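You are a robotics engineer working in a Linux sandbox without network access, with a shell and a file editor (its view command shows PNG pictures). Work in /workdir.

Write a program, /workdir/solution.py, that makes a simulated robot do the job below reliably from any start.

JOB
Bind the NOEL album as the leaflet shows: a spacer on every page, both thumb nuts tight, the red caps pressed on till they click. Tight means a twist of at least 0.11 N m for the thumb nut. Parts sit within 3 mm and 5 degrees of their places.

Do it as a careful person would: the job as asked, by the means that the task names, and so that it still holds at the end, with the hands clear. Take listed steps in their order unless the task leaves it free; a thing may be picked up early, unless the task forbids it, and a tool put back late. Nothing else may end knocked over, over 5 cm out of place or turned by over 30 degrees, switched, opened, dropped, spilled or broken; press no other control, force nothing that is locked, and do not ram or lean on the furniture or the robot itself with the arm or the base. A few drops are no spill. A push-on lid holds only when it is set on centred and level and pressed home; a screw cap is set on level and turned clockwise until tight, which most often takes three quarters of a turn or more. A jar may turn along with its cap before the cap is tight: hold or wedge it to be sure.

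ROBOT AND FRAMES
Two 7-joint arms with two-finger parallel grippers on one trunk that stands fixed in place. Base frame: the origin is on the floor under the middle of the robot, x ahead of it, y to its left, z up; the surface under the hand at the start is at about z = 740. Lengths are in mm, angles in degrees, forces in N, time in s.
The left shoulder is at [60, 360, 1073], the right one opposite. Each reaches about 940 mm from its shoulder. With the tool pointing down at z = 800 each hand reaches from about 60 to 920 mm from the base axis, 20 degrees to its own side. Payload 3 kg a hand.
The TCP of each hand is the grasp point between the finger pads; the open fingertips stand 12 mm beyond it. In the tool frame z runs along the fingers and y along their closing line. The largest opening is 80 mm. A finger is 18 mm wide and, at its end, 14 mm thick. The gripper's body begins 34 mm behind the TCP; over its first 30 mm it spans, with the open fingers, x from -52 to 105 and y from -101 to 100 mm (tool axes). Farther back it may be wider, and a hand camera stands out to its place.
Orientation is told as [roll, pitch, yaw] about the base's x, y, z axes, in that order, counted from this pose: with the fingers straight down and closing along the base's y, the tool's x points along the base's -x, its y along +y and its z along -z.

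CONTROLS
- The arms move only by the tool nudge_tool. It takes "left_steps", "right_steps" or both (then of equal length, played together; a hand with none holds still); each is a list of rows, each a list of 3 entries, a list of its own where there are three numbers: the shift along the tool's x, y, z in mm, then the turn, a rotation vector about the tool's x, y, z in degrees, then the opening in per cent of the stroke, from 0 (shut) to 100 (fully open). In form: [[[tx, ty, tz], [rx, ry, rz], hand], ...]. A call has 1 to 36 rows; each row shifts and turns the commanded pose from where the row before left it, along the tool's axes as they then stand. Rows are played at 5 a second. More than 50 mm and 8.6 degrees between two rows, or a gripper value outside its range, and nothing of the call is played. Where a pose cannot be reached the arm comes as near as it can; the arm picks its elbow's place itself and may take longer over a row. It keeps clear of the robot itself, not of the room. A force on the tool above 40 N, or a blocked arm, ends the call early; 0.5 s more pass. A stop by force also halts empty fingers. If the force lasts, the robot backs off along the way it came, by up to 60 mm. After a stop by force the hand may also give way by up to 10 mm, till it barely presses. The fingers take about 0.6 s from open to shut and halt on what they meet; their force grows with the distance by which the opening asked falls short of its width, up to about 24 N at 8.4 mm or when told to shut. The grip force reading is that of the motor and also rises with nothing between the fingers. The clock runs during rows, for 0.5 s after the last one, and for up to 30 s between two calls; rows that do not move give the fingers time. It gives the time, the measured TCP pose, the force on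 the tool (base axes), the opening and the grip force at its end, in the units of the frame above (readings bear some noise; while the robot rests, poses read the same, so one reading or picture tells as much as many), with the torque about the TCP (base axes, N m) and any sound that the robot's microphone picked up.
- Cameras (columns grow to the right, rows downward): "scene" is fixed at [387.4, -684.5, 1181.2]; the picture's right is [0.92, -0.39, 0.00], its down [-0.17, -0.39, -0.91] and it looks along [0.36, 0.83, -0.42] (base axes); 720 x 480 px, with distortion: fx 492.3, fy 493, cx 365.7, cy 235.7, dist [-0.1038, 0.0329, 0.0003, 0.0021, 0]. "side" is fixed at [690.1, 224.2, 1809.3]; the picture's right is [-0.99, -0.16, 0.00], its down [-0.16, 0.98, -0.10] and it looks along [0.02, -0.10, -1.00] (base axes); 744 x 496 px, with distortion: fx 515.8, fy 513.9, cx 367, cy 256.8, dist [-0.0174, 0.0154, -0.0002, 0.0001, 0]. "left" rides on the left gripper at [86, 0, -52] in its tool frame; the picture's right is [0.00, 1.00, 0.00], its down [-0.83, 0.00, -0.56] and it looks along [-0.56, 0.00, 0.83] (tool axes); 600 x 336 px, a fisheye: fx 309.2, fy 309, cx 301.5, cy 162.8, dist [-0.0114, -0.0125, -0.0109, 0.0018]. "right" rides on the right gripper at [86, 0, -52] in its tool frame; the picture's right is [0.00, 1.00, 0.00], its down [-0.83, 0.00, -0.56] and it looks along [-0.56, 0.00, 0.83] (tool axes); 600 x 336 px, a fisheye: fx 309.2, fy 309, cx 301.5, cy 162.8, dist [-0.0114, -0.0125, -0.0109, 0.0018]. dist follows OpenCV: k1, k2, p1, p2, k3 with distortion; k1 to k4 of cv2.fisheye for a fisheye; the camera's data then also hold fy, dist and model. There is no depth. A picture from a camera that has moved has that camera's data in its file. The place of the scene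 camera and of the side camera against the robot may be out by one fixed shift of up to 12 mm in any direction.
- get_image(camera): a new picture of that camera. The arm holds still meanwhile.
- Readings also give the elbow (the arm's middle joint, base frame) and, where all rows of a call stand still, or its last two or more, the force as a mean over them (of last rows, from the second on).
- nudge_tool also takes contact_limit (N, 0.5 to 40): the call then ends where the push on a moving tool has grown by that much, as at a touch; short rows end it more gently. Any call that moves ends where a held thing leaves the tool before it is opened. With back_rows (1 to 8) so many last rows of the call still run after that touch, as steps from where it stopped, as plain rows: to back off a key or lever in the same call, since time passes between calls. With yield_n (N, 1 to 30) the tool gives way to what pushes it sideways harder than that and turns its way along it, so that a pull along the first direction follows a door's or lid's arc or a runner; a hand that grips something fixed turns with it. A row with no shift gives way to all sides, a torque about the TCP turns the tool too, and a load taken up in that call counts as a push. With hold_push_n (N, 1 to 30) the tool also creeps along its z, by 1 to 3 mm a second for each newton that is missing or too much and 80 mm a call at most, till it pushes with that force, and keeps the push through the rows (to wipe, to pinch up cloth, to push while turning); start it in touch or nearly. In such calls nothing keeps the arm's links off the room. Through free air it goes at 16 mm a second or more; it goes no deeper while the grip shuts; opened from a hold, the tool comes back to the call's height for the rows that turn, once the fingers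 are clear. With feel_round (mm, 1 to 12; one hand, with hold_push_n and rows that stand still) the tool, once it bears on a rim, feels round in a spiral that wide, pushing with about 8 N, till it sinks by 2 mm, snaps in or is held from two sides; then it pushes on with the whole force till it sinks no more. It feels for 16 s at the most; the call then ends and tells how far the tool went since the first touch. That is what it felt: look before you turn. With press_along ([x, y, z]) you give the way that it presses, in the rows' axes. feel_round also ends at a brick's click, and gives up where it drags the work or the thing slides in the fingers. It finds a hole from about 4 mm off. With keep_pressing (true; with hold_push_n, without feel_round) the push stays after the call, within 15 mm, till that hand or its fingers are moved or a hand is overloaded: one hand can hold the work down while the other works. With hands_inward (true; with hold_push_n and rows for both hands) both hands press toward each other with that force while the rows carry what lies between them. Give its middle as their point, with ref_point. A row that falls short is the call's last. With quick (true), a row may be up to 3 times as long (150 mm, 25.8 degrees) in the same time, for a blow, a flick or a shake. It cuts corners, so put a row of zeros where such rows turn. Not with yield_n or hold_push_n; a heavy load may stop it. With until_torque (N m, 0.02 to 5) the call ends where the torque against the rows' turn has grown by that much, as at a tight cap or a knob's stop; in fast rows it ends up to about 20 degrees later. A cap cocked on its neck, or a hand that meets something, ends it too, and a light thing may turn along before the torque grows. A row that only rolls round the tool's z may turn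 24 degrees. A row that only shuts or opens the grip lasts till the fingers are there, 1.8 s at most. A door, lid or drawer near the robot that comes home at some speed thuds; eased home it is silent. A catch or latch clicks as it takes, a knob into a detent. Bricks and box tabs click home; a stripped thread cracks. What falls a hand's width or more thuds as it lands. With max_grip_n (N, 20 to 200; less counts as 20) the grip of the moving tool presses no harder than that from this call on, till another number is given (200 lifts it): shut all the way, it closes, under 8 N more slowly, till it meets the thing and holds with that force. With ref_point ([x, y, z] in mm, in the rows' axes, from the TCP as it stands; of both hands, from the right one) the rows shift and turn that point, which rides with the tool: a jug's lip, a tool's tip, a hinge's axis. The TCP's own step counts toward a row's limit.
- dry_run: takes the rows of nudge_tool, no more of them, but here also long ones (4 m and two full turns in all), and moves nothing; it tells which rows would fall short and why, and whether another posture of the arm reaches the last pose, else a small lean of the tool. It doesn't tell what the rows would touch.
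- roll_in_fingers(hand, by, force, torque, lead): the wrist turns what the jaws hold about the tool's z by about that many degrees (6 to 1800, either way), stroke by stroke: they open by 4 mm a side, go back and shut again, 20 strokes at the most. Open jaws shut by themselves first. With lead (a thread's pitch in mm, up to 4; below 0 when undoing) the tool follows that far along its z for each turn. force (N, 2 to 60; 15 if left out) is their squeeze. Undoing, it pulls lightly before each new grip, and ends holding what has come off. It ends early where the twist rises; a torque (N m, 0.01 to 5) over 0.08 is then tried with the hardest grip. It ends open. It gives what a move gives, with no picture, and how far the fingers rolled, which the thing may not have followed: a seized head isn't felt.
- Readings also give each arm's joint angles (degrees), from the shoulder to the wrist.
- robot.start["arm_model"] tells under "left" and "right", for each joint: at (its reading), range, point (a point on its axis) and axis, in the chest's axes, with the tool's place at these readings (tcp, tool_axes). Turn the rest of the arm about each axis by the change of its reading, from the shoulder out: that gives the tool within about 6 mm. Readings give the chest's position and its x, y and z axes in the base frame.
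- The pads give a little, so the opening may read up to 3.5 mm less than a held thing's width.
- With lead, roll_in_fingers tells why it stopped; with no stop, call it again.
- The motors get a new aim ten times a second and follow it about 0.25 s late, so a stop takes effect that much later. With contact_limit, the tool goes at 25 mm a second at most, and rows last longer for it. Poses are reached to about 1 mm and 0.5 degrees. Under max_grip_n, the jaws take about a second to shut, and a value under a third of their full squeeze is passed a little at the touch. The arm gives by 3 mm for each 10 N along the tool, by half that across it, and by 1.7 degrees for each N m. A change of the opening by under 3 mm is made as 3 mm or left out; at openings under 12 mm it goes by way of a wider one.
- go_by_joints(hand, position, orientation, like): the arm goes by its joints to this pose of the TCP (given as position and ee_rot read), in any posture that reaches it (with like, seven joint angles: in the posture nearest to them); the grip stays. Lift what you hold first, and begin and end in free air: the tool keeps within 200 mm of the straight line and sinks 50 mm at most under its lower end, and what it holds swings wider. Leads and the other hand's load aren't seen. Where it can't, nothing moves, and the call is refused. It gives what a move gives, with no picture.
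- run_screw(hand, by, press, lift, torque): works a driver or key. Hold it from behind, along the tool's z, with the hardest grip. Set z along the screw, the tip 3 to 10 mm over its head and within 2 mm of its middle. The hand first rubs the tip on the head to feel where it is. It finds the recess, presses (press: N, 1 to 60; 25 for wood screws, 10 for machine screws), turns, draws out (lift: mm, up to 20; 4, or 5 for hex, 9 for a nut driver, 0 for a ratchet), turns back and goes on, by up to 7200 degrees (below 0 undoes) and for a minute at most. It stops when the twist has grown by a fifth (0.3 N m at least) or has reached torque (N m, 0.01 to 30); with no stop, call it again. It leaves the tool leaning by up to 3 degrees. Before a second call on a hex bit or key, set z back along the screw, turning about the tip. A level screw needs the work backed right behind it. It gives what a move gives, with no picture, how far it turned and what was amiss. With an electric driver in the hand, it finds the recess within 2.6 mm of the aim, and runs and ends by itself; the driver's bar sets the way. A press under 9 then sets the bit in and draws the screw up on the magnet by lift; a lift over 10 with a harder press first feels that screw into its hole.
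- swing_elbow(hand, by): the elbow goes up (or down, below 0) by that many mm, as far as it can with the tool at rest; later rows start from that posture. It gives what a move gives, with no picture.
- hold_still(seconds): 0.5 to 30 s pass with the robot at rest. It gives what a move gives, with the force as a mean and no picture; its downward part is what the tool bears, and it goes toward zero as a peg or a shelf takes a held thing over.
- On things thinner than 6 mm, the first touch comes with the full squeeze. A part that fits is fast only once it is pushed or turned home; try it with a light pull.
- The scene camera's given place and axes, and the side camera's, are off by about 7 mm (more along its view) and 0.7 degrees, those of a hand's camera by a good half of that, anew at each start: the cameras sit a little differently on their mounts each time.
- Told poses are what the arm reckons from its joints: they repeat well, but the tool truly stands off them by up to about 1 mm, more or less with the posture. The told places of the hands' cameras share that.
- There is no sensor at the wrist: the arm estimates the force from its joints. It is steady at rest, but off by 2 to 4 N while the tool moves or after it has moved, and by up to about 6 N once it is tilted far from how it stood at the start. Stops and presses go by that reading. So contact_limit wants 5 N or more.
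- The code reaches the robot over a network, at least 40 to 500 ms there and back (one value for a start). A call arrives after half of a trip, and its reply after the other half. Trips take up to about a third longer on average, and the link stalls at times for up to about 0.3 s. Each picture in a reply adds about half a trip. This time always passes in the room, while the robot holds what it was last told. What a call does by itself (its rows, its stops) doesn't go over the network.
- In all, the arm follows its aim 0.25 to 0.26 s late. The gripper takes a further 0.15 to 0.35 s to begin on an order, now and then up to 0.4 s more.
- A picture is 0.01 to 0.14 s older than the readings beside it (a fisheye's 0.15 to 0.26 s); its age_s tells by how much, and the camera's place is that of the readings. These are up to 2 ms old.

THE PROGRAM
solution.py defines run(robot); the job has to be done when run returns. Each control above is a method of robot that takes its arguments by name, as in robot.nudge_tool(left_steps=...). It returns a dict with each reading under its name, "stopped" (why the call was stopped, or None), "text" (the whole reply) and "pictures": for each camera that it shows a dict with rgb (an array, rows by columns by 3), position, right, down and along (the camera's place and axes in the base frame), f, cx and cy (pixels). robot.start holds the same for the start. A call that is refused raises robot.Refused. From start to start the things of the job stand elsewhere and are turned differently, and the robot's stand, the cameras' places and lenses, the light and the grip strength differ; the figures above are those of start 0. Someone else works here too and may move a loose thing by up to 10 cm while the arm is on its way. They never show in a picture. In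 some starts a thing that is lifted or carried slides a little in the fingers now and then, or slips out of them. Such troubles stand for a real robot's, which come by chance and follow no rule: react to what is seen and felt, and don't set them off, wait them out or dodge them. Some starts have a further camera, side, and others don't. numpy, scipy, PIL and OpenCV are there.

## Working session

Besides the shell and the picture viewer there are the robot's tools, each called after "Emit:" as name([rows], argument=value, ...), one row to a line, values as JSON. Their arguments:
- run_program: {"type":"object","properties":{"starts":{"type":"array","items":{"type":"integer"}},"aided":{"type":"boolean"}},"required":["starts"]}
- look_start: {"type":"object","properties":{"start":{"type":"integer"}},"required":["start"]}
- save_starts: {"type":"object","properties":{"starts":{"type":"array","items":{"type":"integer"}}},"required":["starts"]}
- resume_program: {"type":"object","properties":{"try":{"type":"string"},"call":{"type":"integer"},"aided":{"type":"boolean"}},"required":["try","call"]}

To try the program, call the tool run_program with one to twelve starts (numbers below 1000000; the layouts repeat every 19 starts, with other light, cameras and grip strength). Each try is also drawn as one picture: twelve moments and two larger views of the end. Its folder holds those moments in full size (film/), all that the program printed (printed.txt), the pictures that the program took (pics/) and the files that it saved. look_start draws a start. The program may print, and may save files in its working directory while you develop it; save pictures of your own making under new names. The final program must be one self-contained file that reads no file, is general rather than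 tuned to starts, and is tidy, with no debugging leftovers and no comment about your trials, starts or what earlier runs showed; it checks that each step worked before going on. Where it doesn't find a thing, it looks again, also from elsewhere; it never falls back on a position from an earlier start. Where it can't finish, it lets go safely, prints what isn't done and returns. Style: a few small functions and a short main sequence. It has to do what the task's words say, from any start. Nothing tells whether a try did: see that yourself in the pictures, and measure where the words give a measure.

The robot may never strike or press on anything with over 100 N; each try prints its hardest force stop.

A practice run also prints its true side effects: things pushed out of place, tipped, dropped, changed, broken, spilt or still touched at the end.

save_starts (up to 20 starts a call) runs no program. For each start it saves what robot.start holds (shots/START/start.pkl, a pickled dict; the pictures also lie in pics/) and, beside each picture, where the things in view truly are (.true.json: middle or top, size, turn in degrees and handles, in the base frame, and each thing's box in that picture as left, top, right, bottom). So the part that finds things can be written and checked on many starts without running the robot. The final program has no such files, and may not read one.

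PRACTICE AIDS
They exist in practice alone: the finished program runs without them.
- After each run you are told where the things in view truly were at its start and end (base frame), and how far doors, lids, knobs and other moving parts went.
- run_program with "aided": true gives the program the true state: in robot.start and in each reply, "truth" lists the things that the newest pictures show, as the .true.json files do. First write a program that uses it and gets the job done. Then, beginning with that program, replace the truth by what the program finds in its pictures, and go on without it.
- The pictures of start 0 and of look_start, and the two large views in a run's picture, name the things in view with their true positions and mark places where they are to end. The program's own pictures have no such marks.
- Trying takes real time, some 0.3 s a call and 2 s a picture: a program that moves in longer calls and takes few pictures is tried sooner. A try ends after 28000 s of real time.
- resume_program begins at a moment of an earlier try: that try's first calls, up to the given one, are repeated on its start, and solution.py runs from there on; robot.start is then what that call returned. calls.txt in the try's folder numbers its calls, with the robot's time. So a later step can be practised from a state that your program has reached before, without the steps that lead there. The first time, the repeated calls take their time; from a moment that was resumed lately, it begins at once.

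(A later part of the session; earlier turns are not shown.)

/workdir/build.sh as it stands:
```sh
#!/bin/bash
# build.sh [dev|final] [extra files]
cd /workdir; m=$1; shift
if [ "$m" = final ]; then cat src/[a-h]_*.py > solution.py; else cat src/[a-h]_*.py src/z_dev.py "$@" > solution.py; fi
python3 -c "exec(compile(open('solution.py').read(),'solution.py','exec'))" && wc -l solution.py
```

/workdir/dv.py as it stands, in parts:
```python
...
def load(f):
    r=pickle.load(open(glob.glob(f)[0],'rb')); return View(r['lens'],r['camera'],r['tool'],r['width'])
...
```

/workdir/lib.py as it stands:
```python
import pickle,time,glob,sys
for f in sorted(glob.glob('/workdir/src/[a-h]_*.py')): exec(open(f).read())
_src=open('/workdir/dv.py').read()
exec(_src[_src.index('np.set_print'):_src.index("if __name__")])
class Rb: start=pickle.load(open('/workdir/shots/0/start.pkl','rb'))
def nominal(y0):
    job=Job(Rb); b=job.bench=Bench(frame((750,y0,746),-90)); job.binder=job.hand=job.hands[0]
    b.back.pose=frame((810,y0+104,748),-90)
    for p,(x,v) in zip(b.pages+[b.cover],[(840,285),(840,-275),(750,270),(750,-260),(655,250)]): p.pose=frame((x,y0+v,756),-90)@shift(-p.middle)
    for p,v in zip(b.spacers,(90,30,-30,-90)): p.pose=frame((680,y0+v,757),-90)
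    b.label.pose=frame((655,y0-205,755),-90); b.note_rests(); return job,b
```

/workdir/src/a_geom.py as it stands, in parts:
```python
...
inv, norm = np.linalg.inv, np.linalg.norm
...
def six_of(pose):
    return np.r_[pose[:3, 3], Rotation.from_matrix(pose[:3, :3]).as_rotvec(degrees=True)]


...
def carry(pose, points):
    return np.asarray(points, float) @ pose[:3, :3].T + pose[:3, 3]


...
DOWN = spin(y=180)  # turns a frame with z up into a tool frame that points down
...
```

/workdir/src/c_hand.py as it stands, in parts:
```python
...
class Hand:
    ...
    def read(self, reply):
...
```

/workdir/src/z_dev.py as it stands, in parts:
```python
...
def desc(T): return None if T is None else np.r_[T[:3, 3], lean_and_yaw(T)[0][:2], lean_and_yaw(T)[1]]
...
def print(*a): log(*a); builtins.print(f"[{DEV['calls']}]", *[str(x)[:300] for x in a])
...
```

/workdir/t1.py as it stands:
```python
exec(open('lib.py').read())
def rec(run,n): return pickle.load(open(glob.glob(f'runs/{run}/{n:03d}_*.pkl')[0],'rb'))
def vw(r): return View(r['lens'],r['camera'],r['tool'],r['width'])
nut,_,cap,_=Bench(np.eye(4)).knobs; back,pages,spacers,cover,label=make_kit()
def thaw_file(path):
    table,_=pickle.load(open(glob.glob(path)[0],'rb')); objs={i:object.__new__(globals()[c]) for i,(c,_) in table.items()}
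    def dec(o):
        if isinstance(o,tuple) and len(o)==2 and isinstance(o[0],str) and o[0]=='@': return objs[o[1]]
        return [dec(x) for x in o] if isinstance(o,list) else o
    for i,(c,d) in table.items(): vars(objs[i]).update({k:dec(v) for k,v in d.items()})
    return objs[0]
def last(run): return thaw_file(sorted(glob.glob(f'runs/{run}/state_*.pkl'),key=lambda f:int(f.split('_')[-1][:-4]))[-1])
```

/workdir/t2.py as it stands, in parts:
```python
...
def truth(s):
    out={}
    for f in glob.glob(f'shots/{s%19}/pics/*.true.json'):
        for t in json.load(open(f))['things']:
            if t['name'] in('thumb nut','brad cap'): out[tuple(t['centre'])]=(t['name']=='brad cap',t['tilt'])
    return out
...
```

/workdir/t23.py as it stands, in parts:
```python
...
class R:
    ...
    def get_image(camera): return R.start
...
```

```bash
cd /workdir; awk -F'[][]' '$2>=82 && $2<=108' runs/029_start94/log.txt | cut -c1-150;  sed -n 82,101p runs/029_start94/calls.txt | tr '\n' ';'; cat > t47.py <<'E'
exec(open('/workdir/t1.py').read())
run='029_start94'
for n in range(34,41):
    r=rec(run,n); print(n, desc(r['tool']@DOWN), r['width'], r['load'], desc(dict(r['poses'])['page E']), r['held'] is not None and carry(inv(r['held']),[0,0,12]))
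ims=[rec(run,n)['lens']['rgb'] for n in range(34,40)]
cv2.imwrite('v/a.png',np.vstack([np.hstack(ims[i:i+2]) for i in (0,2,4)])[...,::-1])
E
python3 t47.py
```

```text
[82]   #33 measure_seated [ 1.02 -0.03 -5.4  -0.03  0.32 -0.12] 0.67
[82] stack page E left t=152.6 real=191
[85]   #34 measure_flat [ 2.52  0.4  -0.09 -0.    0.52 -0.11] 0.72
[85] pick page E right 
[90]   #35 measure_held [-2.4   0.01 -1.35  0.17  3.25 -0.18] 0.7
[90] put right 
[92]   #36 measure_held [-0.32  0.57 -2.01 -0.73 -2.29  0.97] 0.71
[98]   #37 measure_flat [ 1.96 -1.73 -4.68  0.07 -0.73  0.12] 0.61
[98]   #37 measure_flat [ 3.19 -0.57 -1.73  7.28 -3.92 -1.06] 0.8
[98]   #37 measure_flat [ 3.2  -0.84 -1.63 -0.53 -3.97 -0.76] 0.8
[98]   #37 measure_flat [ 3.19 -1.07 -1.49 -8.4  -4.01 -0.48] 0.8
[98]   #37 measure_flat [ 3.18  0.25 -7.66  7.32 -3.9  -1.05] 0.8
[98]   #37 measure_flat [ 3.18 -0.83 -7.6  -0.55 -3.95 -0.77] 0.8
[98]   #37 measure_flat [ 3.18 -1.9  -7.41 -8.38 -4.01 -0.48] 0.8
[98]   #37 measure_flat [-3.92  3.79 -2.12  5.09 -2.64 -1.28] 0.61
[98]   #37 measure_flat [-3.96  3.42 -2.52 -2.39 -2.6  -1.08] 0.61
[98]   #37 measure_flat [ -3.96   2.99  -2.96 -10.03  -2.65  -0.88] 0.61
[98]   #37 measure_flat [-0.82  1.33 -5.23 -6.77 -2.63  0.43] 0.57
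[98]   #37 measure_flat [-0.6   3.05  9.77  0.48  3.78 -0.76] 0.76
[98]   #37 measure_flat [-2.65  4.42  9.43 -7.25  3.81 -1.05] 0.76
[98]   #37 measure_flat [-2.64  2.52  4.45  8.22  3.97 -0.48] 0.76
[98]   #37 measure_flat [-2.66  3.1   4.09  0.48  3.93 -0.77] 0.76
[98]   #37 measure_flat [-0.61  3.55  3.5  -7.26  3.8  -1.04] 0.76
[98]   #37 measure_flat [ 5.16 -0.98  4.86 10.29  2.41 -0.96] 0.63
[98]   #37 measure_flat [ 5.17 -0.32  5.03  2.54  2.36 -1.13] 0.63
[98]   #37 measure_flat [ 5.2   0.38  5.09 -5.13  2.28 -1.32] 0.62
[98]   #37 measure_flat [ 1.18  0.88 -6.09 -0.55 -3.25 -0.88] 0.8
[100]   #38 measure_flat [-0.18  0.3   0.16 -0.05 -0.05 -0.01] 0.78
[100] pick page E left 
[106]   #39 measure_held [ 0.35 -0.13  0.01 -0.07 -0.15  0.07] 0.74
[106] thread page E back cover left 
[108]   #40 measure_held [-0.03 -0.05 -0.08  0.04  0.07  0.04] 0.71
[108]   #40 follow_album [ 3.66 -3.86 -0.13  0.   -0.   -0.01] 0.3
[108]   #40 follow_album [ 3.66 -3.85 -0.13  0.   -0.   -0.01] 0.3
[108] Mishap: the album is not where it was
[108] recover left 
82 152.8 s get_image;83 157.1 s nudge_tool;84 160.6 s nudge_tool;85 160.8 s get_image;86 162.3 s nudge_tool;87 164.7 s nudge_tool;88 166.5 s nudge_tool;89 169.0 s nudge_tool;90 169.2 s get_image;91 172.7 s nudge_tool;92 172.9 s get_image;93 175.2 s nudge_tool;94 177.0 s nudge_tool;95 179.1 s nudge_tool;96 183.6 s nudge_tool;97 187.2 s nudge_tool;98 187.4 s get_image;99 191.5 s nudge_tool;100 191.7 s get_image;101 193.1 s nudge_tool;34 [ 839.79 -214.69  795.17   -0.1    -0.1    90.2 ] 72.0 None [839.98 -52.71 758.26   0.     0.   -89.97] [-0.04 -0.14 -5.33]
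35 [ 840.56 -217.06  785.22    0.6     0.1    90.1 ] 58.8 page E [840.38 -55.23 758.17   0.52   0.   -90.08] [162.2    0.12  -6.03]
36 [682.07  16.18 781.78  -3.     0.19  90.09] 58.8 page E [840.38 -55.23 758.17   0.52   0.   -90.08] [164.85   0.1   -4.54]
37 [679.76 134.7  797.57   0.     0.1  -90.1 ] 72.5 None [680.5  181.58 761.1    0.     0.   -89.89] [165.06  -0.45  -2.57]
38 [678.9  133.38 792.9   -3.8    0.44 -90.61] 72.5 None [679.65 178.4  753.5   -3.96   0.4  -90.65] [165.06  -0.45  -2.57]
39 [679.9  133.46 785.84  -3.7    0.44 -90.61] 58.8 page E [679.95 178.59 753.65  -4.01   0.45 -90.67] [46.17 -0.38 -4.78]
40 [807.75 169.78 800.27   0.2   -0.   -90.1 ] 58.8 page E [679.95 178.59 753.65  -4.01   0.45 -90.67] [45.81 -0.24 -4.78]
```

View /workdir/v/a.png

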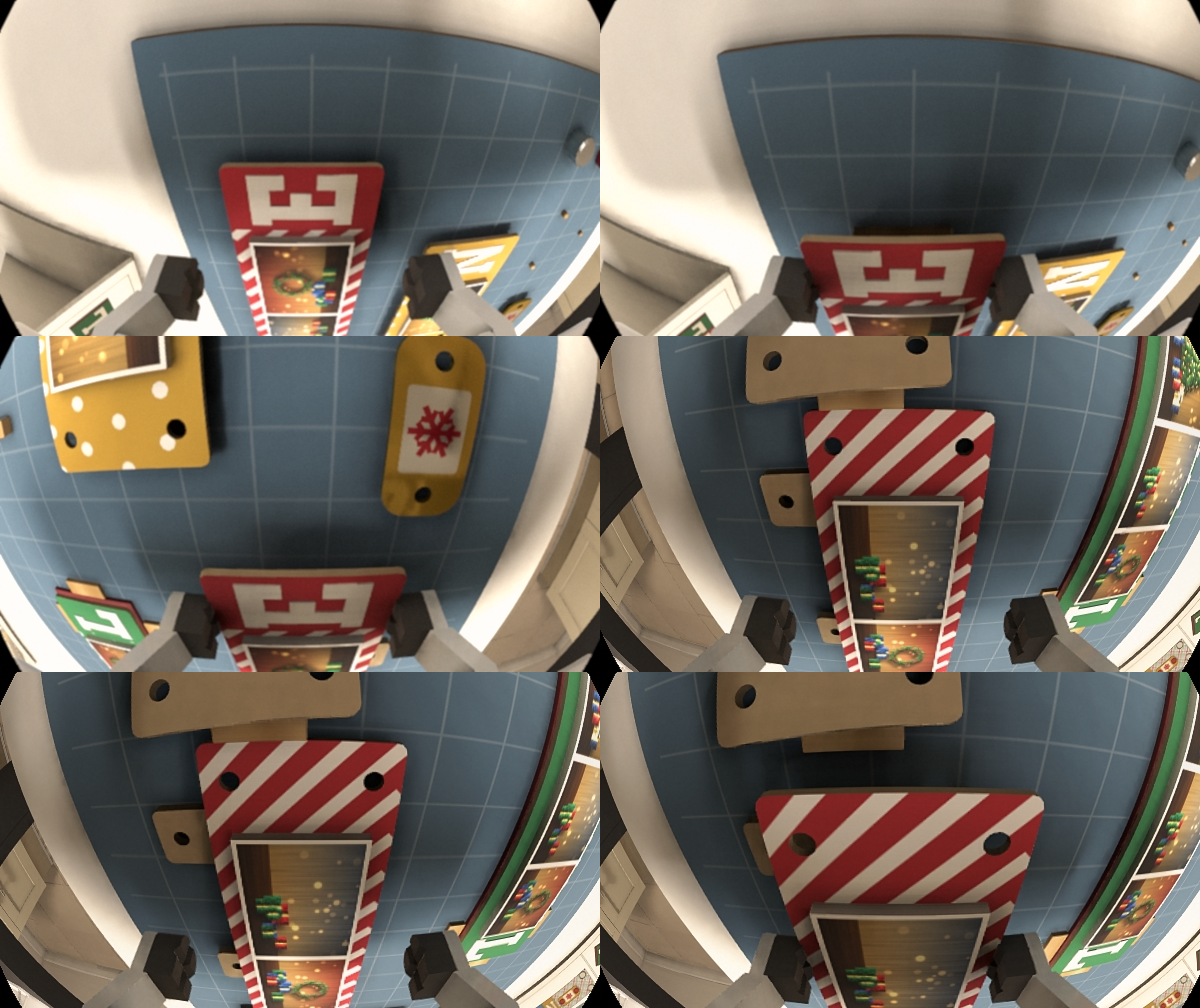

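```bash
cd /workdir; awk -F'[][]' '$2>=640 && $2<=740' runs/029_start76/log.txt | cut -c1-170
```

```text
[640]   stop stopped in row 6 (left hand): the force on the tool changed by as much as was asked; the commanded pose now li
[640]   touch 0.41
[641]     pushing [808.7  203.6  802.89] [1.8 0.  4.5]
[642]     pushing [808.8  203.9  802.79] [ 0.5 -0.6  7.5]
[643]     pushing [807.9  204.2  802.69] [ 2.4 -0.6 10. ]
[644]     pushing [807.8  204.3  802.59] [ 1.2 -0.2 13.1]
[645]   SOUND heard: snap
[645]     pushing [808.2  204.2  801.49] [ 1.  -0.3 15.1]
[646]     pushing [808.5  204.2  801.79] [-0.2  0.2  3.5]
[646]   push [808.5  204.2  801.79] F [-0.2  0.2  3.5] clicks 1
[649]   #159 trace [-0.41 -1.01  0.   -0.  ] 0.53
[649]   gauge 0.35 off [-0.08  0.12]
[649] press cap left t=1217.4 real=2069
[651]   #160 knob cap [725.67  -7.7  745.57  -0.     0.     0.85] was [728.72  -9.25 745.71]
[651] pick cap left 
[655]   #161 measure_held [ 0.29  0.47 -0.    0.    0.    0.  ] 0.67
[658]   #162 measure_held [ 0.66 -0.17 -0.    0.    0.    0.  ] 0.66
[658]   #162 trace [ 0.74 -0.67  0.    0.3 ] 0.58
[662]   #163 measure_held [-0.28  0.08 -0.    0.    0.    0.  ] 0.64
[663]   stop stopped in row 8 (left hand): the force on the tool changed by as much as was asked; the commanded pose now li
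[663]   set_on [0.18 0.25 4.13]
[664]     pushing [805.74 161.94 798.79] [ 1.2 -1.   4.5]
[665]     pushing [805.24 161.74 798.49] [1.6 0.  7.9]
[666]     pushing [804.94 161.84 798.49] [ 2.3 -0.8 10.3]
[667]     pushing [804.84 161.84 798.49] [ 1.5 -0.6 13.2]
[668]     pushing [805.14 161.84 798.39] [ 0.6 -0.3 16.2]
[669]     pushing [805.24 161.94 798.39] [ 0.9 -0.9 18.8]
[670]     pushing [805.04 162.04 798.29] [ 1.7 -0.7 21.1]
[671]     pushing [805.04 162.04 798.29] [ 0.7 -0.5 24.1]
[672]     pushing [805.14 162.04 798.09] [ 3.4 -0.4 25.9]
[673]     pushing [804.54 162.34 797.99] [ 0.8  0.  28.1]
[674]     pushing [805.84 161.94 798.49] [ 0.8 -0.2  2.7]
[674]   push [805.84 161.94 798.49] F [ 0.8 -0.2  2.7] clicks 1
[677]   #164 trace [-0.22  0.5   0.    0.  ] 0.58
[679]   #165 trace [-0.05 -0.05  0.    0.  ] 0.6
[680] Mishap: the cap is not on its pin
[680] recover left 
[684]   #166 follow_board [ 0.09 -0.22 -0.19  0.   -0.04  0.02] 0.96
[684]   follow_board [752.16 131.15 746.     0.     0.   -89.26]
[684] press cap left t=1266.2 real=2142
[686]   #167 knob cap None was [807.14 161.95 783.97]
[692]   #170 knob cap None was [803.7  163.3  780.14]
[694]   #171 knob cap None was [837.64  76.01 746.  ]
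[718]   #181 knob cap None was [804.94 180.74 780.14]
[731]   #186 knob cap None was [ 832.74 -373.21  740.  ]
[734]   #187 knob cap None was [812.66  61.62 758.14]
[734] Mishap: the cap was not found
[734] recover left 
[738]   #188 follow_board [-0.44 -0.04 -0.25  0.01 -0.06 -0.03] 0.96
[738]   follow_board [752.11 131.58 746.     0.     0.   -89.3 ]
[738] press cap left t=1430.4 real=2266
```

```bash
cd /workdir; awk -F'[][]' '$2>=605 && $2<=690' runs/029_start81/log.txt | cut -c1-130 | grep -v "stop stopped"; awk -F'[][]' '$2>=946 && $2<=1010' runs/029_start81/log.txt | cut -c1-130 | grep -v "stop stopped"
```

```text
[610]   #150 measure_flat [ 1.92 -0.21  0.27 -0.04 -0.02  0.31] 0.87
[610] pick label left 
[616]   #151 measure_held [ 0.9   0.09 -0.38 -0.3  -0.66 -0.05] 0.9
[616] thread label front cover left 
[618]   #152 measure_held [ 0.08 -0.15 -0.22 -0.17  0.22 -0.05] 0.86
[618]   #152 trace [-0.89  0.18  0.    0.3 ] 0.77
[621]   #153 measure_held [-0.    0.   -0.01 -0.02  0.02  0.  ] 0.85
[624]   #154 measure_held [ 0.08  0.16 -0.23 -0.06 -0.01  0.06] 0.86
[624]   #154 trace [-0.59 -0.51  0.    0.3 ] 0.78
[631]   #155 measure_held [-0.   -0.    0.08 -0.11 -0.14  0.  ] 0.86
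[634]   #156 measure_held [-0.19 -0.06  0.1   0.06  0.19  0.02] 0.85
[634]   #156 trace [ 0.57  0.19  0.   -0.  ] 0.79
[637]   #157 measure_held [-0.   -0.    0.11 -0.08 -0.13  0.  ] 0.87
[640]   #158 measure_held [ 0.18 -0.13  0.03  0.02 -0.    0.03] 0.86
[640]   #158 trace [-0.33  0.34  0.   -0.  ] 0.78
[645]   #159 measure_held [-0.    0.01 -0.08  0.09 -0.11  0.  ] 0.85
[648]   #160 measure_held [ 0.03  0.04 -0.13  0.01  0.09  0.05] 0.85
[648]   #160 trace [ 0.1  -0.23  0.   -0.  ] 0.78
[655]   #161 measure_held [-0.    0.   -0.07  0.04 -0.07  0.  ] 0.85
[658]   #162 measure_held [-0.13  0.1   0.11 -0.01  0.15  0.01] 0.85
[658]   #162 trace [ 0.96  0.42  0.   -0.  ] 0.79
[665]   #163 measure_held [-0.   -0.    0.06 -0.03 -0.14  0.  ] 0.86
[666] Mishap: the label did not go onto its pins
[666] recover left 
[667] put left 
[669]   #164 measure_held [-0.02  0.01  0.07  0.1  -0.13  0.03] 0.87
[674]   #165 follow_board [ 0.16 -0.09 -0.16  0.   -0.04 -0.02] 0.97
[674]   follow_board [748.82 -11.17 746.     0.     0.   -89.34]
[674] label left t=1295.2 real=2243
[676]   #166 measure_flat [-0.92 -0.29  0.05 -0.01 -0.03  0.21] 0.87
[676] pick label left 
[682]   #167 measure_held [ 1.3   0.14 -0.71 -0.35 -0.56 -0.02] 0.87
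[682] thread label front cover left 
[684]   #168 measure_held [-0.1  -0.01 -0.21 -0.15  0.22  0.12] 0.86
[684]   #168 trace [-0.82 -0.14  0.   -0.  ] 0.78
[687]   #169 measure_held [-0.   -0.01  0.07 -0.18 -0.    0.  ] 0.85
[690]   #170 measure_held [ 0.06 -0.04 -0.14 -0.01 -0.02  0.02] 0.86
[690]   #170 trace [-0.52 -0.48  0.   -0.  ] 0.78
[946] Mishap: the label did not go onto its pins
[946] recover left 
[947] put left 
[949]   #237 measure_held [-0.29 -0.01  0.14  0.11  0.15  0.07] 0.91
[954]   #238 follow_board [-0.43  0.06 -0.28  0.01 -0.04  0.  ] 0.96
[954]   follow_board [748.69 -11.08 746.     0.     0.   -89.35]
[954] label left t=1748.6 real=2894
[956]   #239 measure_flat [-1.38 -0.03 -0.31 -0.02 -0.07 -0.13] 0.91
[956] pick label left 
[961]   #240 measure_held [ 1.2  -0.31 -0.62 -0.14 -0.46  0.2 ] 0.89
[961] thread label front cover left 
[963]   #241 measure_held [-0.28  0.06  0.03 -0.03  0.18  0.09] 0.85
[963]   #241 trace [-0.32  0.02  0.   -0.  ] 0.78
[967]   #242 measure_held [-0.    0.01  0.12  0.06 -0.21  0.  ] 0.8
[970]   #243 measure_seated [-0.98  0.1  -7.09  0.05  0.33 -0.18] 0.78
[970] press cap left t=1775.0 real=2932
[973]   #244 knob cap [ 735.18 -403.52  745.73    0.      0.      0.74] was [ 741.66 -404.12  745.68]
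[973] pick cap right 
[977]   #245 measure_held [-0.23  0.13 -0.    0.    0.    0.  ] 0.71
[978] put right 
[980]   #246 measure_held [ 0.06  0.13 -0.    0.    0.    0.  ] 0.68
[986]   #247 knob cap [630.5    1.26 745.59   0.     0.     0.74] was [628.53   2.56 746.  ]
[986] pick cap left 
[990]   #248 measure_held [ 0.21  0.32 -0.    0.    0.    0.  ] 0.73
[993]   #249 measure_held [-0.21  0.23 -0.    0.    0.    0.  ] 0.65
[993]   #249 trace [-0.62  0.02  0.   -0.3 ] 0.55
[997]   #250 measure_held [ 0.19  0.14 -0.    0.    0.    0.  ] 0.64
[998]   set_on [0.41 0.39 4.49]
[999]     pushing [803.81  62.55 799.09] [ 0.8 -0.3  3.8]
[1000]     pushing [803.41  62.65 799.09] [ 2.5 -0.9  6.3]
[1001]     pushing [803.21  62.75 798.69] [ 1.3 -0.7  9.4]
[1002]     pushing [803.21  62.85 798.69] [ 0.3 -0.4 12.2]
[1003]     pushing [803.71  62.75 798.59] [-0.3  0.  15.2]
[1004]     pushing [803.41  62.95 798.59] [ 1.4 -1.  17.2]
[1005]     pushing [803.31  62.75 798.59] [ 0.8  0.4 20.1]
[1006]     pushing [803.41  62.85 798.19] [-0.7  0.1 22.5]
[1007]     pushing [803.11  63.05 797.19] [ 1.7  1.  23.4]
[1008]     pushing [803.81  63.25 793.29] [ 5.   0.4 21.2]
[1009]     pushing [803.71  63.25 793.29] [ 5.3  0.8 23.9]
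[1010]     pushing [803.61  62.95 792.99] [ 7.7  0.1 25.6]
```

```bash
cd /workdir; awk -F'[][]' '$2>=1010 && $2<=1100' runs/029_start81/log.txt | cut -c1-130 | grep -v "pushing"; awk -F'[][]' '$2>=616 && $2<=640' runs/029_start81/log.txt | cut -c1-110 | grep "stop stopped"; cat > t48.py <<'E'
exec(open('/workdir/t1.py').read())
run='029_start81'; ims=[]
for n in (151,152,153,155,157,242):
    r=rec(run,n); P=dict(r['poses']); L=r['tool']@r['held'] if r['held'] is not None else None
    print(n, desc(r['tool']@DOWN), r['width'], 'label in cover', six_of(inv(P['front cover'])@L), carry(inv(r['held']),[0,0,12]))
    ims.append(r['lens']['rgb'])
cv2.imwrite('v/a.png',np.vstack([np.hstack(ims[i:i+2]) for i in (0,2,4)])[...,::-1])
E
python3 t48.py
```

```text
[1013]   push [803.71  62.65 792.69] F [0.6 1.4 3.5] clicks 0
[1016]   #251 trace [-0.12 -0.28  0.   -0.3 ] 0.48
[1016]   gauge 1.63 off [ 0.01 -0.02]
[1016] tap cap left 
[1018]   stop stopped in row 6 (left hand): the force on the tool changed by as much as was asked; the commanded pose now li
[1018]   touch 0.2
[1024]   SOUND heard: snap
[1025]   push [804.11  63.13 801.28] F [-0.7  0.5  3.9] clicks 1
[1028]   #252 trace [0.28 0.13 0.   0.  ] 0.5
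[1028]   gauge 0.57 off [-0.04  0.11]
[1028] press cap left t=1868.6 real=3098
[1031]   #253 knob cap [ 692.19 -197.75  745.49   -0.      0.      0.74] was [ 696.67 -198.72  745.61]
[1031] pick cap right 
[1035]   #254 measure_held [ 0.82  0.05 -0.   -0.    0.    0.  ] 0.75
[1036] put right 
[1038]   #255 measure_held [ 0.17 -0.03 -0.    0.    0.    0.  ] 0.74
[1044]   #256 knob cap [630.04   1.25 745.59  -0.     0.     0.74] was [628.53   2.56 746.  ]
[1044] pick cap left 
[1049]   #257 measure_held [ 0.14  0.31 -0.   -0.    0.    0.  ] 0.73
[1052]   #258 measure_held [ 0.05  0.23 -0.    0.    0.    0.  ] 0.72
[1052]   #258 trace [0.48 0.05 0.   0.  ] 0.47
[1057]   #259 measure_held [-0.12  0.04 -0.    0.    0.01  0.  ] 0.72
[1058]   stop stopped in row 5 (left hand): the force on the tool changed by as much as was asked; the commanded pose now li
[1058]   set_on [-0.32 -0.48  4.5 ]
[1072]   push [802.81  22.66 793.11] F [-1.8  0.7  4.1] clicks 1
[1075]   #260 trace [ 0.92  0.56  0.   -0.3 ] 0.56
[1075]   gauge 1.59 off [-0.08  0.22]
[1075] tap cap left 
[1077]   stop stopped in row 5 (left hand): the force on the tool changed by as much as was asked; the commanded pose now li
[1077]   touch 2.74
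[1086]   SOUND heard: snap
[1087]   push [803.41  18.76 801.81] F [-0.9  0.8  4.6] clicks 2
[1090]   #261 trace [0.54 1.1  0.   0.3 ] 0.57
[1090]   gauge 0.39 off [-0.04  0.1 ]
[1093] The album is bound.
[1093] END 1974.4 3255
[630]   stop stopped in row 7 (left hand): the force on the tool changed by as much as was asked; the commande
151 [680.61  76.47 783.65   2.69  -4.8    0.01] 27.0 label in cover [  14.61 -123.55    0.4    -0.02   -0.04   90.31] [ 0.51  0.2  -6.45]
152 [804.39   9.5  817.4   -5.31  -5.28 -90.05] 27.0 label in cover [83.08  0.62 33.82  2.25 -1.18  0.27] [-0.46  0.15 -6.07]
153 [805.15  40.37 791.27  -4.3   -2.9  -89.99] 27.0 label in cover [53.07  0.46  7.41 -0.31  0.05 -0.08] [-0.51  0.31 -5.84]
155 [804.68  40.35 792.11  -4.47  -3.53 -89.46] 27.0 label in cover [53.79  0.46  8.03  0.21 -0.14  0.23] [-0.59  0.15 -5.61]
157 [804.69  39.45 791.31  -4.47  -3.43 -89.47] 27.0 label in cover [53.93  0.21  7.4   0.07 -0.09  0.24] [-0.4   0.22 -5.78]
242 [804.97  42.14 792.43  -4.99  -1.91 -89.82] 26.8 label in cover [53.37  0.35  4.89  0.31 -0.38 -0.11] [-1.28  0.01 -2.15]
```

View /workdir/v/a.png

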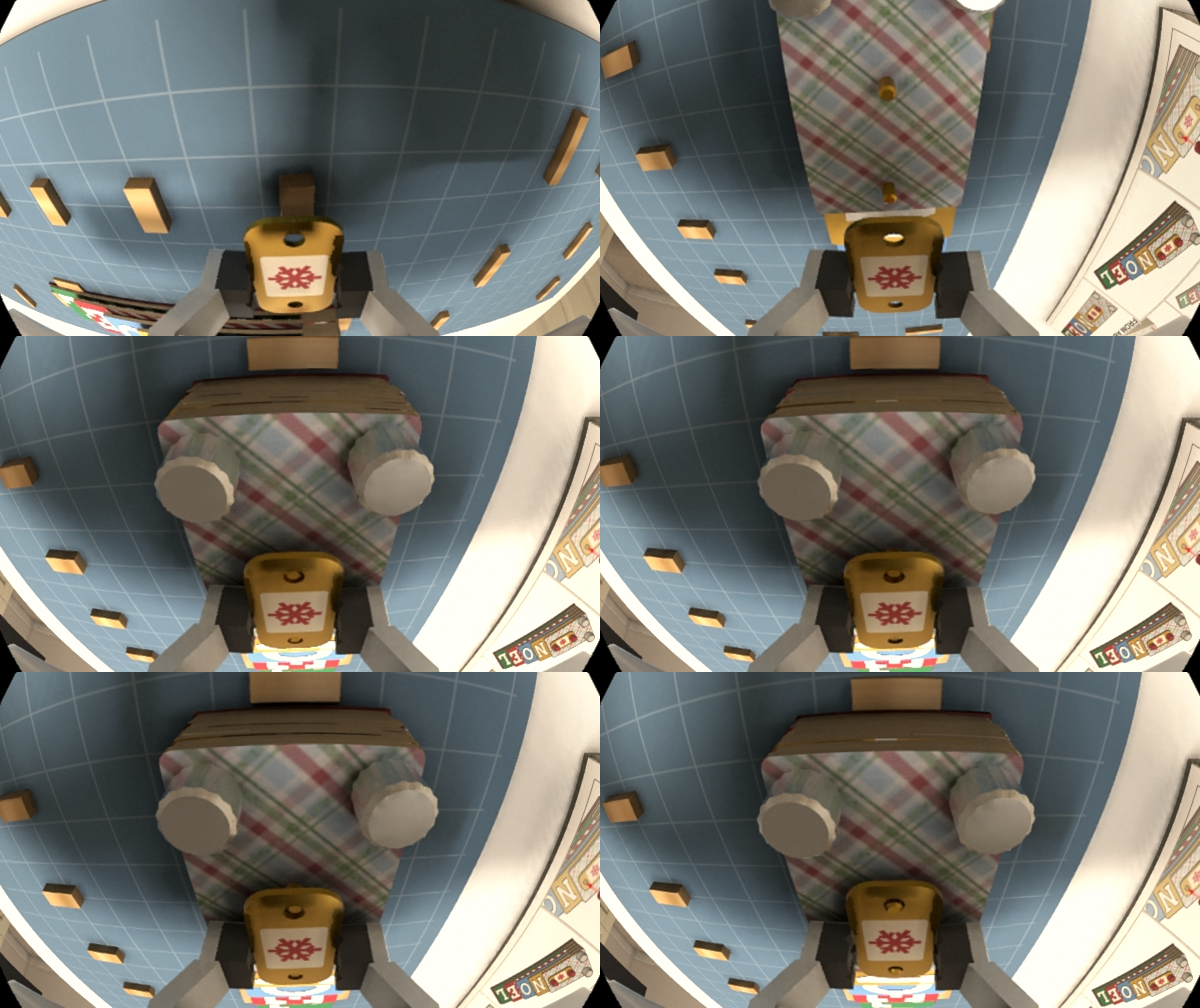

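```bash
cd /workdir; cat > t48.py <<'E'
exec(open('/workdir/t1.py').read())
run='029_start76'; ims=[]
for n in (160,162,163,164,165,167,170,181):
    r=rec(run,n); P=dict(r['poses']); L=r['tool']@r['held'] if r['held'] is not None else None
    print(n, desc(r['tool']@DOWN), r['width'], 'in cover', six_of(inv(P['front cover'])@L), carry(inv(r['held']),[0,0,12]))
    ims.append(r['lens']['rgb'])
cv2.imwrite('v/a.png',np.vstack([np.hstack(ims[i:i+2]) for i in (0,2,4,6)])[...,::-1])
E
python3 t48.py
```

```text
160 [728.88  -8.7  789.69   0.    -0.1    0.8 ] 45.0 in cover [245.64 -75.29  -3.03   0.31  -0.14  91.54] [-0.12 -0.68  2.58]
162 [819.8  145.52 811.14  -0.19   0.23 -50.6 ] 12.3 in cover [90.54 13.75 18.48 -0.32 -0.01 40.4 ] [-0.46 -0.76  2.52]
163 [805.44 161.84 802.19   0.14  -0.02 -51.1 ] 12.3 in cover [74.25 -0.24  9.53  0.03  0.23 39.6 ] [-1.12 -0.59  2.52]
164 [805.81 162.   817.19   0.2   -0.09 -51.1 ] 24.3 in cover [73.81  0.03 24.53  0.12  0.27 39.6 ] [-0.85 -0.67  2.52]
165 [805.61 162.1  837.99   0.2   -0.09 -51.1 ] 24.3 in cover [73.93 -0.67 45.33  0.12  0.27 39.6 ] [-0.85 -0.67  2.52]
167 [806.57 161.48 828.14   0.06  -0.08 -51.3 ] 45.3 in cover [74.63  0.33 35.48  0.06  0.14 39.4 ] [-0.85 -0.67  2.52]
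170 [803.86 162.68 835.59  -0.03   0.14 -34.8 ] 60.3 in cover [73.17 -2.42 42.93 -0.19  0.15 55.9 ] [-0.85 -0.67  2.52]
181 [804.18 180.3  835.24  -0.05   0.28 -33.8 ] 60.3 in cover [55.54 -2.33 42.57 -0.34  0.19 56.9 ] [-0.85 -0.67  2.52]
```

View /workdir/v/a.png

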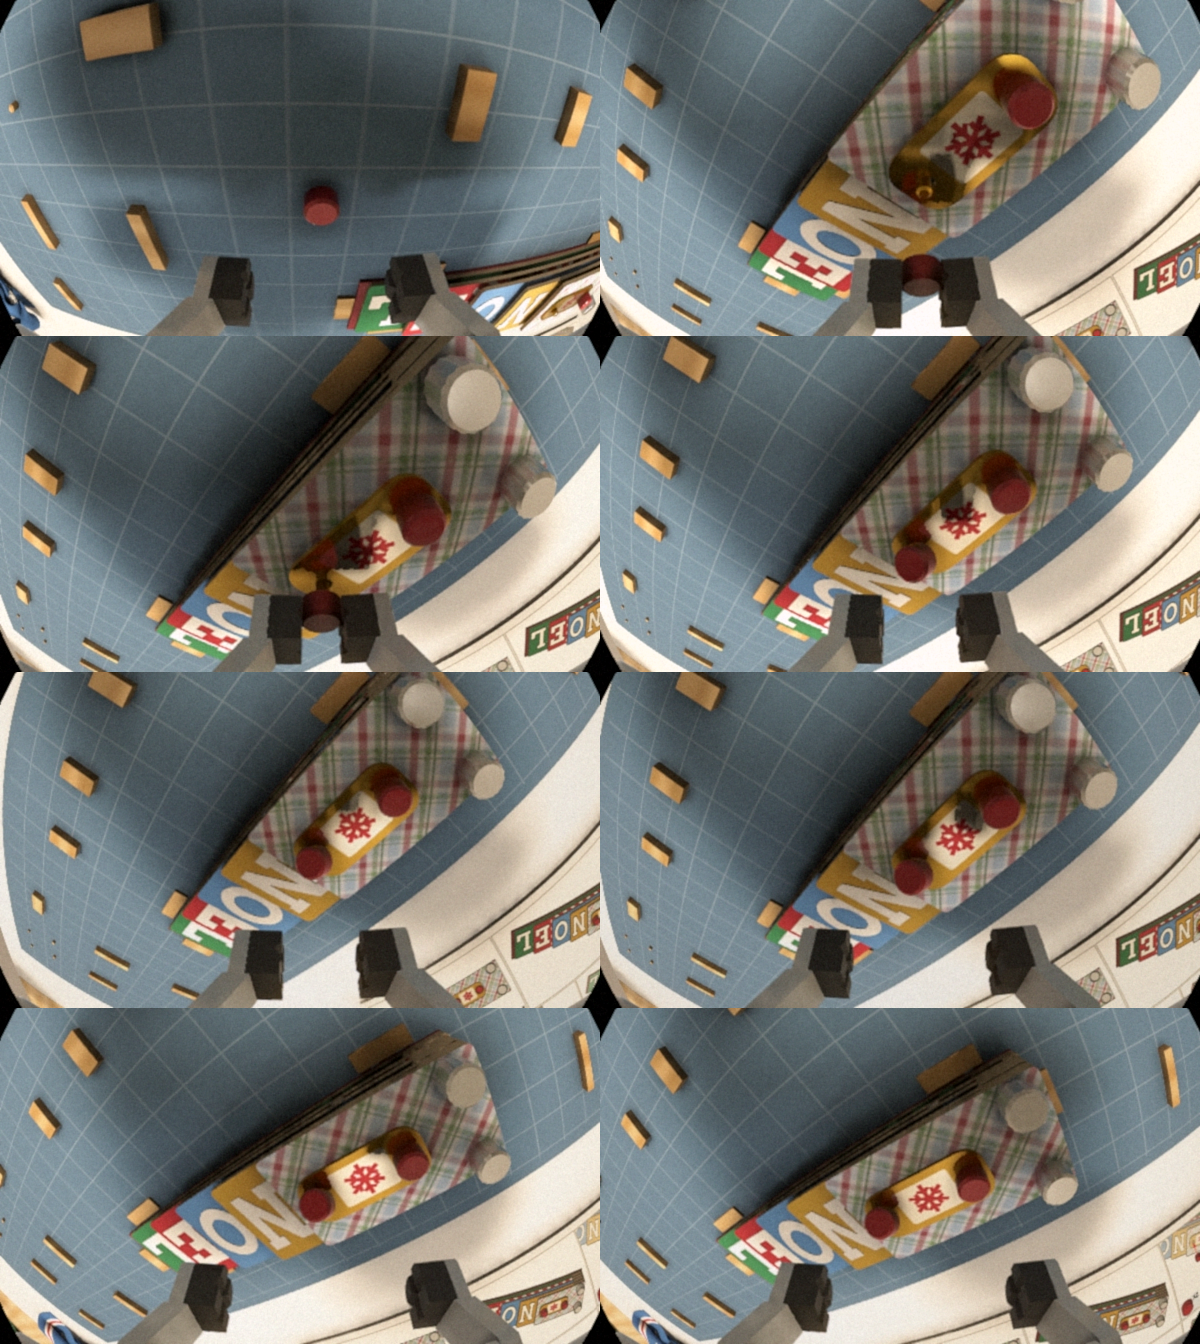

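```bash
cd /workdir; cat > t49.py <<'E'
exec(open('/workdir/t1.py').read())
run='029_start76'
for n in list(range(140,172)):
    r=rec(run,n); P=dict(r['poses']); c=P['front cover']
    f=glob.glob(f'runs/{run}/{n:03d}_*.pkl')[0].split('/')[-1]
    print(f, 'cover',desc(c)[[0,1,2,5]], 'brads',carry(c,[[32,0,0],[74,0,0]])[:,:2].ravel(), 'tool',desc(r['tool']@DOWN)[[0,1,2,5]])
E
python3 t49.py; awk -F'[][]' '$2>=590 && $2<=640' runs/029_start76/log.txt | cut -c1-130 | grep -v "pushing\|stop stopped"
```

```text
140_regrip.pkl cover [809.22 235.06 778.14 -89.75] brads [809.36 203.06 809.54 161.06] tool [ 830.16  236.14  793.64 -179.5 ]
141_gauge.pkl cover [809.22 235.06 778.14 -89.75] brads [809.36 203.06 809.54 161.06] tool [830.03 236.41 793.79  90.2 ]
142_regrip.pkl cover [809.09 234.69 778.14 -89.75] brads [809.23 202.69 809.42 160.69] tool [ 829.85  235.98  793.29 -179.9 ]
143_gauge.pkl cover [809.09 234.69 778.14 -89.75] brads [809.23 202.69 809.42 160.69] tool [829.63 235.82 793.24  90.2 ]
144_regrip.pkl cover [808.66 234.47 778.14 -90.05] brads [808.64 202.47 808.6  160.47] tool [ 829.65  235.7   793.59 -179.8 ]
145_gauge.pkl cover [808.66 234.47 778.14 -90.05] brads [808.64 202.47 808.6  160.47] tool [829.66 236.21 793.29  89.9 ]
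146_regrip.pkl cover [810.05 234.53 778.14 -91.35] brads [809.29 202.54 808.31 160.55] tool [832.01 236.05 793.49 179.7 ]
147_gauge.pkl cover [810.05 234.53 778.14 -91.35] brads [809.29 202.54 808.31 160.55] tool [831.68 235.39 792.99  88.8 ]
148_overview.pkl cover [810.3  234.77 778.14 -91.65] brads [809.38 202.79 808.17 160.8 ] tool [ 731.03  431.63 1000.65 -179.87]
149_inspect.pkl cover [810.3  234.77 778.14 -91.65] brads [809.38 202.79 808.17 160.8 ] tool [658.95 -73.93 791.29 -89.5 ]
150_pick.pkl cover [810.3  234.77 778.14 -91.65] brads [809.38 202.79 808.17 160.8 ] tool [655.62 -72.29 785.04 -89.5 ]
151_hover.pkl cover [810.3  234.77 778.14 -91.65] brads [809.38 202.79 808.17 160.8 ] tool [807.85 153.17 820.94 -91.8 ]
152_thread.pkl cover [809.55 235.81 778.14 -90.95] brads [809.03 203.82 808.33 161.82] tool [808.47 183.79 792.14 -90.8 ]
153_check_seat.pkl cover [809.55 235.81 778.14 -90.95] brads [809.03 203.82 808.33 161.82] tool [808.47 184.19 826.84 -90.8 ]
154_inspect.pkl cover [809.55 235.81 778.14 -90.95] brads [809.03 203.82 808.33 161.82] tool [ 573.61 -186.37  783.79   -0.3 ]
155_pick.pkl cover [809.55 235.81 778.14 -90.95] brads [809.03 203.82 808.33 161.82] tool [ 576.32 -186.59  754.44    0.2 ]
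156_hover.pkl cover [809.55 235.81 778.14 -90.95] brads [809.03 203.82 808.33 161.82] tool [824.68 184.94 811.54 -51.1 ]
157_set_on.pkl cover [808.85 236.41 778.14 -90.95] brads [808.32 204.41 807.63 162.42] tool [807.4  204.1  802.49 -50.5 ]
158_gauge.pkl cover [808.85 236.41 778.14 -90.95] brads [808.32 204.41 807.63 162.42] tool [807.9  205.   811.39 -50.5 ]
159_gauge.pkl cover [809.37 235.93 778.14 -90.95] brads [808.84 203.93 808.15 161.94] tool [808.38 203.1  813.29 -59.9 ]
160_inspect.pkl cover [808.36 236.36 778.14 -90.95] brads [807.84 204.36 807.14 162.37] tool [728.88  -8.7  789.69   0.8 ]
161_pick.pkl cover [808.36 236.36 778.14 -90.95] brads [807.84 204.36 807.14 162.37] tool [725.08  -7.7  759.99   0.8 ]
162_hover.pkl cover [808.36 236.36 778.14 -90.95] brads [807.84 204.36 807.14 162.37] tool [819.8  145.52 811.14 -50.6 ]
163_set_on.pkl cover [807.69 235.62 778.14 -90.65] brads [807.32 203.62 806.85 161.63] tool [805.44 161.84 802.19 -51.1 ]
164_gauge.pkl cover [807.69 235.62 778.14 -90.65] brads [807.32 203.62 806.85 161.63] tool [805.81 162.   817.19 -51.1 ]
165_gauge.pkl cover [808.18 235.83 778.14 -90.65] brads [807.82 203.83 807.35 161.84] tool [805.61 162.1  837.99 -51.1 ]
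166_overview.pkl cover [808.14 235.89 778.14 -90.65] brads [807.78 203.89 807.31 161.89] tool [ 727.64  432.43 1000.54 -179.77]
167_inspect.pkl cover [808.14 235.89 778.14 -90.65] brads [807.78 203.89 807.31 161.89] tool [806.57 161.48 828.14 -51.3 ]
168_overview.pkl cover [808.14 235.89 778.14 -90.65] brads [807.78 203.89 807.31 161.89] tool [ 711.63  195.58 1001.25 -179.96]
169_overview.pkl cover [808.14 235.89 778.14 -90.65] brads [807.78 203.89 807.31 161.89] tool [ 711.98  125.58 1001.05 -179.96]
170_close_up.pkl cover [808.14 235.89 778.14 -90.65] brads [807.78 203.89 807.31 161.89] tool [803.86 162.68 835.59 -34.8 ]
171_close_up.pkl cover [808.14 235.89 778.14 -90.65] brads [807.78 203.89 807.31 161.89] tool [837.64  75.99 802.43 140.02]
[591]   #148 follow_board [ 0.27 -1.18 -0.17  0.   -0.04  0.17] 0.97
[591]   follow_board [752.38 131.24 746.     0.     0.   -89.28]
[591] label left t=1137.1 real=1907
[593]   #149 measure_flat [-2.26 -3.87 -0.35  0.   -0.01 -0.18] 0.85
[593] pick label left 
[598]   #150 measure_held [ 0.66  0.12 -0.84 -0.04 -0.43  0.02] 0.86
[598] thread label front cover left 
[600]   #151 measure_held [ 0.09  0.04 -0.1  -0.13 -0.04 -0.09] 0.84
[600]   #151 trace [-1.02 -0.77  0.    0.7 ] 0.83
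[604]   #152 measure_held [ 0.   -0.01 -0.09 -0.18 -0.15 -0.  ] 0.74
[607]   #153 measure_seated [-0.98  0.02 -7.16 -0.01  0.28  0.3 ] 0.8
[607] press cap left t=1160.7 real=1937
[609]   #154 knob cap [ 576.6  -186.51  739.71    0.     -0.      0.  ] was [ 574.72 -186.54  739.64]
[609] pick cap left 
[614]   #155 measure_held [-0.17  0.46 -0.    0.    0.    0.  ] 0.59
[617]   #156 measure_held [ 0.29  0.01 -0.    0.    0.    0.  ] 0.64
[617]   #156 trace [-0.58 -0.72  0.   -0.  ] 0.56
[619]   #157 measure_held [-0.23  0.03 -0.    0.    0.    0.  ] 0.57
[620]   set_on [-0.22 -0.24  4.67]
[635]   push [807.3  205.3  792.39] F [-1.8  1.2  2.8] clicks 0
[638]   #158 trace [ 0.47  0.53  0.   -0.  ] 0.52
[638]   gauge 1.44 off [-0.08  0.09]
[638] tap cap left 
[640]   touch 0.41
```

```bash
cd /workdir; cat > src/x8.py <<'E'
def experiment(robot):
    def show(tag):
        r = robot.get_image(camera='left')
        r2 = robot.hold_still(seconds=0.5)
        t = r.get('truth') or r2.get('truth')
        builtins.print(tag, r2['left_position'], r2['left_force'], r2['left_width'], str([(x.get('name'), x.get('middle')) for x in (t['left'] if isinstance(t, dict) else t) if 'nut' in x.get('name', '') or 'cover' in x.get('name', '')])[:400])
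    show('start')
    for i in range(3):
        r = robot.nudge_tool(left_steps=[[[0, 0, -2], [0, 0, 0], 0]] * 2 + [[[0, 0, 0], [0, 0, 0], 0]], contact_limit=12)
        show(r['stopped'])
E
./build.sh dev src/x8.py; python3 -c "
import pickle,glob
t=pickle.load(open(glob.glob('runs/025_start39/truth.pkl')[0],'rb')); print(str(t[3])[:700])"
```

```text
1935 solution.py
(4, 'nudge_tool', [{'name': 'album page', 'centre': [840.0, 320.0, 756.0], 'size': [228.0, 60.0, 6.0], 'yaw': -90.0, 'tilt': 0, 'foot_top_z': [753.0, 759.0]}, {'name': 'spacer strip', 'centre': [680.0, 125.0, 755.0], 'size': [24.0, 60.0, 4.0], 'yaw': -90.0, 'tilt': 0, 'foot_top_z': [753.0, 757.0]}, {'name': 'album page', 'centre': [840.0, -240.0, 756.0], 'size': [196.0, 60.0, 6.0], 'yaw': -90.0, 'tilt': 0, 'foot_top_z': [753.0, 759.0]}, {'name': 'spacer strip', 'centre': [680.0, 65.0, 755.0], 'size': [24.0, 60.0, 4.0], 'yaw': -90.0, 'tilt': 0, 'foot_top_z': [753.0, 757.0]}, {'name': 'album page', 'centre': [750.0, 305.0, 756.0], 'size': [164.0, 60.0, 6.0], 'yaw': -90.0, 'tilt': 0, 'foot_top_
```

```bash
cd /workdir; cat > src/x8.py <<'E'
def experiment(robot):
    def show(tag):
        r = robot.get_image(camera='left')
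        r2 = robot.hold_still(seconds=0.5)
        builtins.print(tag, r2['left_position'], r2['left_force'], r2['left_width'], [(x['name'][:11], x['centre'], x['tilt']) for x in r['truth'] if x['name'] in ('thumb nut', 'plaid front cover')])
    show('start')
    for i in range(3):
        r = robot.nudge_tool(left_steps=[[[0, 0, -2], [0, 0, 0], 0]] * 2 + [[[0, 0, 0], [0, 0, 0], 0]], contact_limit=12)
        show(r['stopped'])
E
./build.sh dev src/x8.py
```

```text
1934 solution.py
```

Emit:
resume_program(try="029_start90", call=266, aided=true)

```text
start 90: the program ran to its end; ended at 535 s after 11 calls; force stops 0; side effects: alb nut1 is still touched; picture: runs/030_start90/film.png
truly, at the start (base frame, mm): album page middle [840.0, 370.0, 756.0], turned -90.0 degrees; spacer strip middle [680.0, 175.0, 755.0], turned -90.0 degrees; album page middle [840.0, -190.0, 756.0], turned -90.0 degrees; spacer strip middle [680.0, 115.0, 755.0], turned -90.0 degrees; album page middle [750.0, 355.0, 756.0], turned -90.0 degrees; spacer strip middle [680.0, 55.0, 755.0], turned -90.0 degrees; album page middle [750.0, -175.0, 756.0], turned -90.0 degrees; spacer strip middle [680.0, -5.0, 755.0], turned -90.0 degrees; plaid front cover middle [655.0, 335.0, 758.0], turned -90.0 degrees; label plate middle [655.0, -120.0, 754.0], turned -90.0 degrees; thumb nut middle [784.0, -320.0, 752.0], turned 72.0 degrees; brad cap middle [580.0, -280.0, 744.0], turned -135.0 degrees; thumb nut middle [775.0, -67.0, 752.0], turned 103.0 degrees; brad cap middle [733.0, -285.0, 750.0], turned -155.0 degrees; project board middle [750.0, 85.0, 746.0], turned -90.0 degrees; album back cover middle [810.0, 85.0, 765.0], turned -90.0 degrees
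truly, at the end (base frame, mm): album page middle [809.0, 86.0, 760.0], turned -90.0 degrees; spacer strip middle [810.0, 188.0, 768.0], turned -90.0 degrees; album page middle [809.0, 102.0, 767.0], turned -91.0 degrees; spacer strip middle [810.0, 187.0, 774.0], turned -91.0 degrees; album page middle [809.0, 117.0, 775.0], turned -91.0 degrees; spacer strip middle [810.0, 187.0, 781.0], turned -91.0 degrees; album page middle [809.0, 133.0, 782.0], turned -91.0 degrees; spacer strip middle [810.0, 186.0, 787.0], turned -91.0 degrees; plaid front cover middle [809.0, 148.0, 792.0], turned -92.0 degrees; label plate middle [655.0, -120.0, 754.0], turned -90.0 degrees; thumb nut middle [784.0, -320.0, 752.0], turned 72.0 degrees; brad cap middle [580.0, -280.0, 744.0], turned -135.0 degrees; thumb nut middle [790.0, 185.0, 803.0], turned -168.0 degrees; brad cap middle [733.0, -285.0, 750.0], turned -155.0 degrees; album back cover middle [811.0, 83.0, 773.0], turned -90.0 degrees; project board middle [750.0, 85.0, 746.0], turned -90.0 degrees
start [789.6, 185.5, 800.9] [0.2, 0.1, -2.0] 15.8 [('plaid front', [809.0, 151.0, 783.0], 1), ('thumb nut', [784.0, -320.0, 752.0], 0), ('thumb nut', [790.0, 189.0, 792.0], 1)]
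None [789.7, 184.5, 804.4] [0.5, 0.5, -3.4] 15.8 [('plaid front', [809.0, 150.0, 785.0], 2), ('thumb nut', [784.0, -320.0, 752.0], 0), ('thumb nut', [790.0, 188.0, 795.0], 2)]
None [789.5, 183.2, 808.5] [-1.1, 1.2, -2.1] 15.8 [('plaid front', [809.0, 149.0, 789.0], 3), ('thumb nut', [784.0, -320.0, 752.0], 0), ('thumb nut', [790.0, 186.0, 799.0], 3)]
None [789.5, 182.2, 812.1] [-0.8, 1.5, -3.6] 15.8 [('plaid front', [809.0, 148.0, 792.0], 4), ('thumb nut', [784.0, -320.0, 752.0], 0), ('thumb nut', [790.0, 185.0, 803.0], 4)]
```

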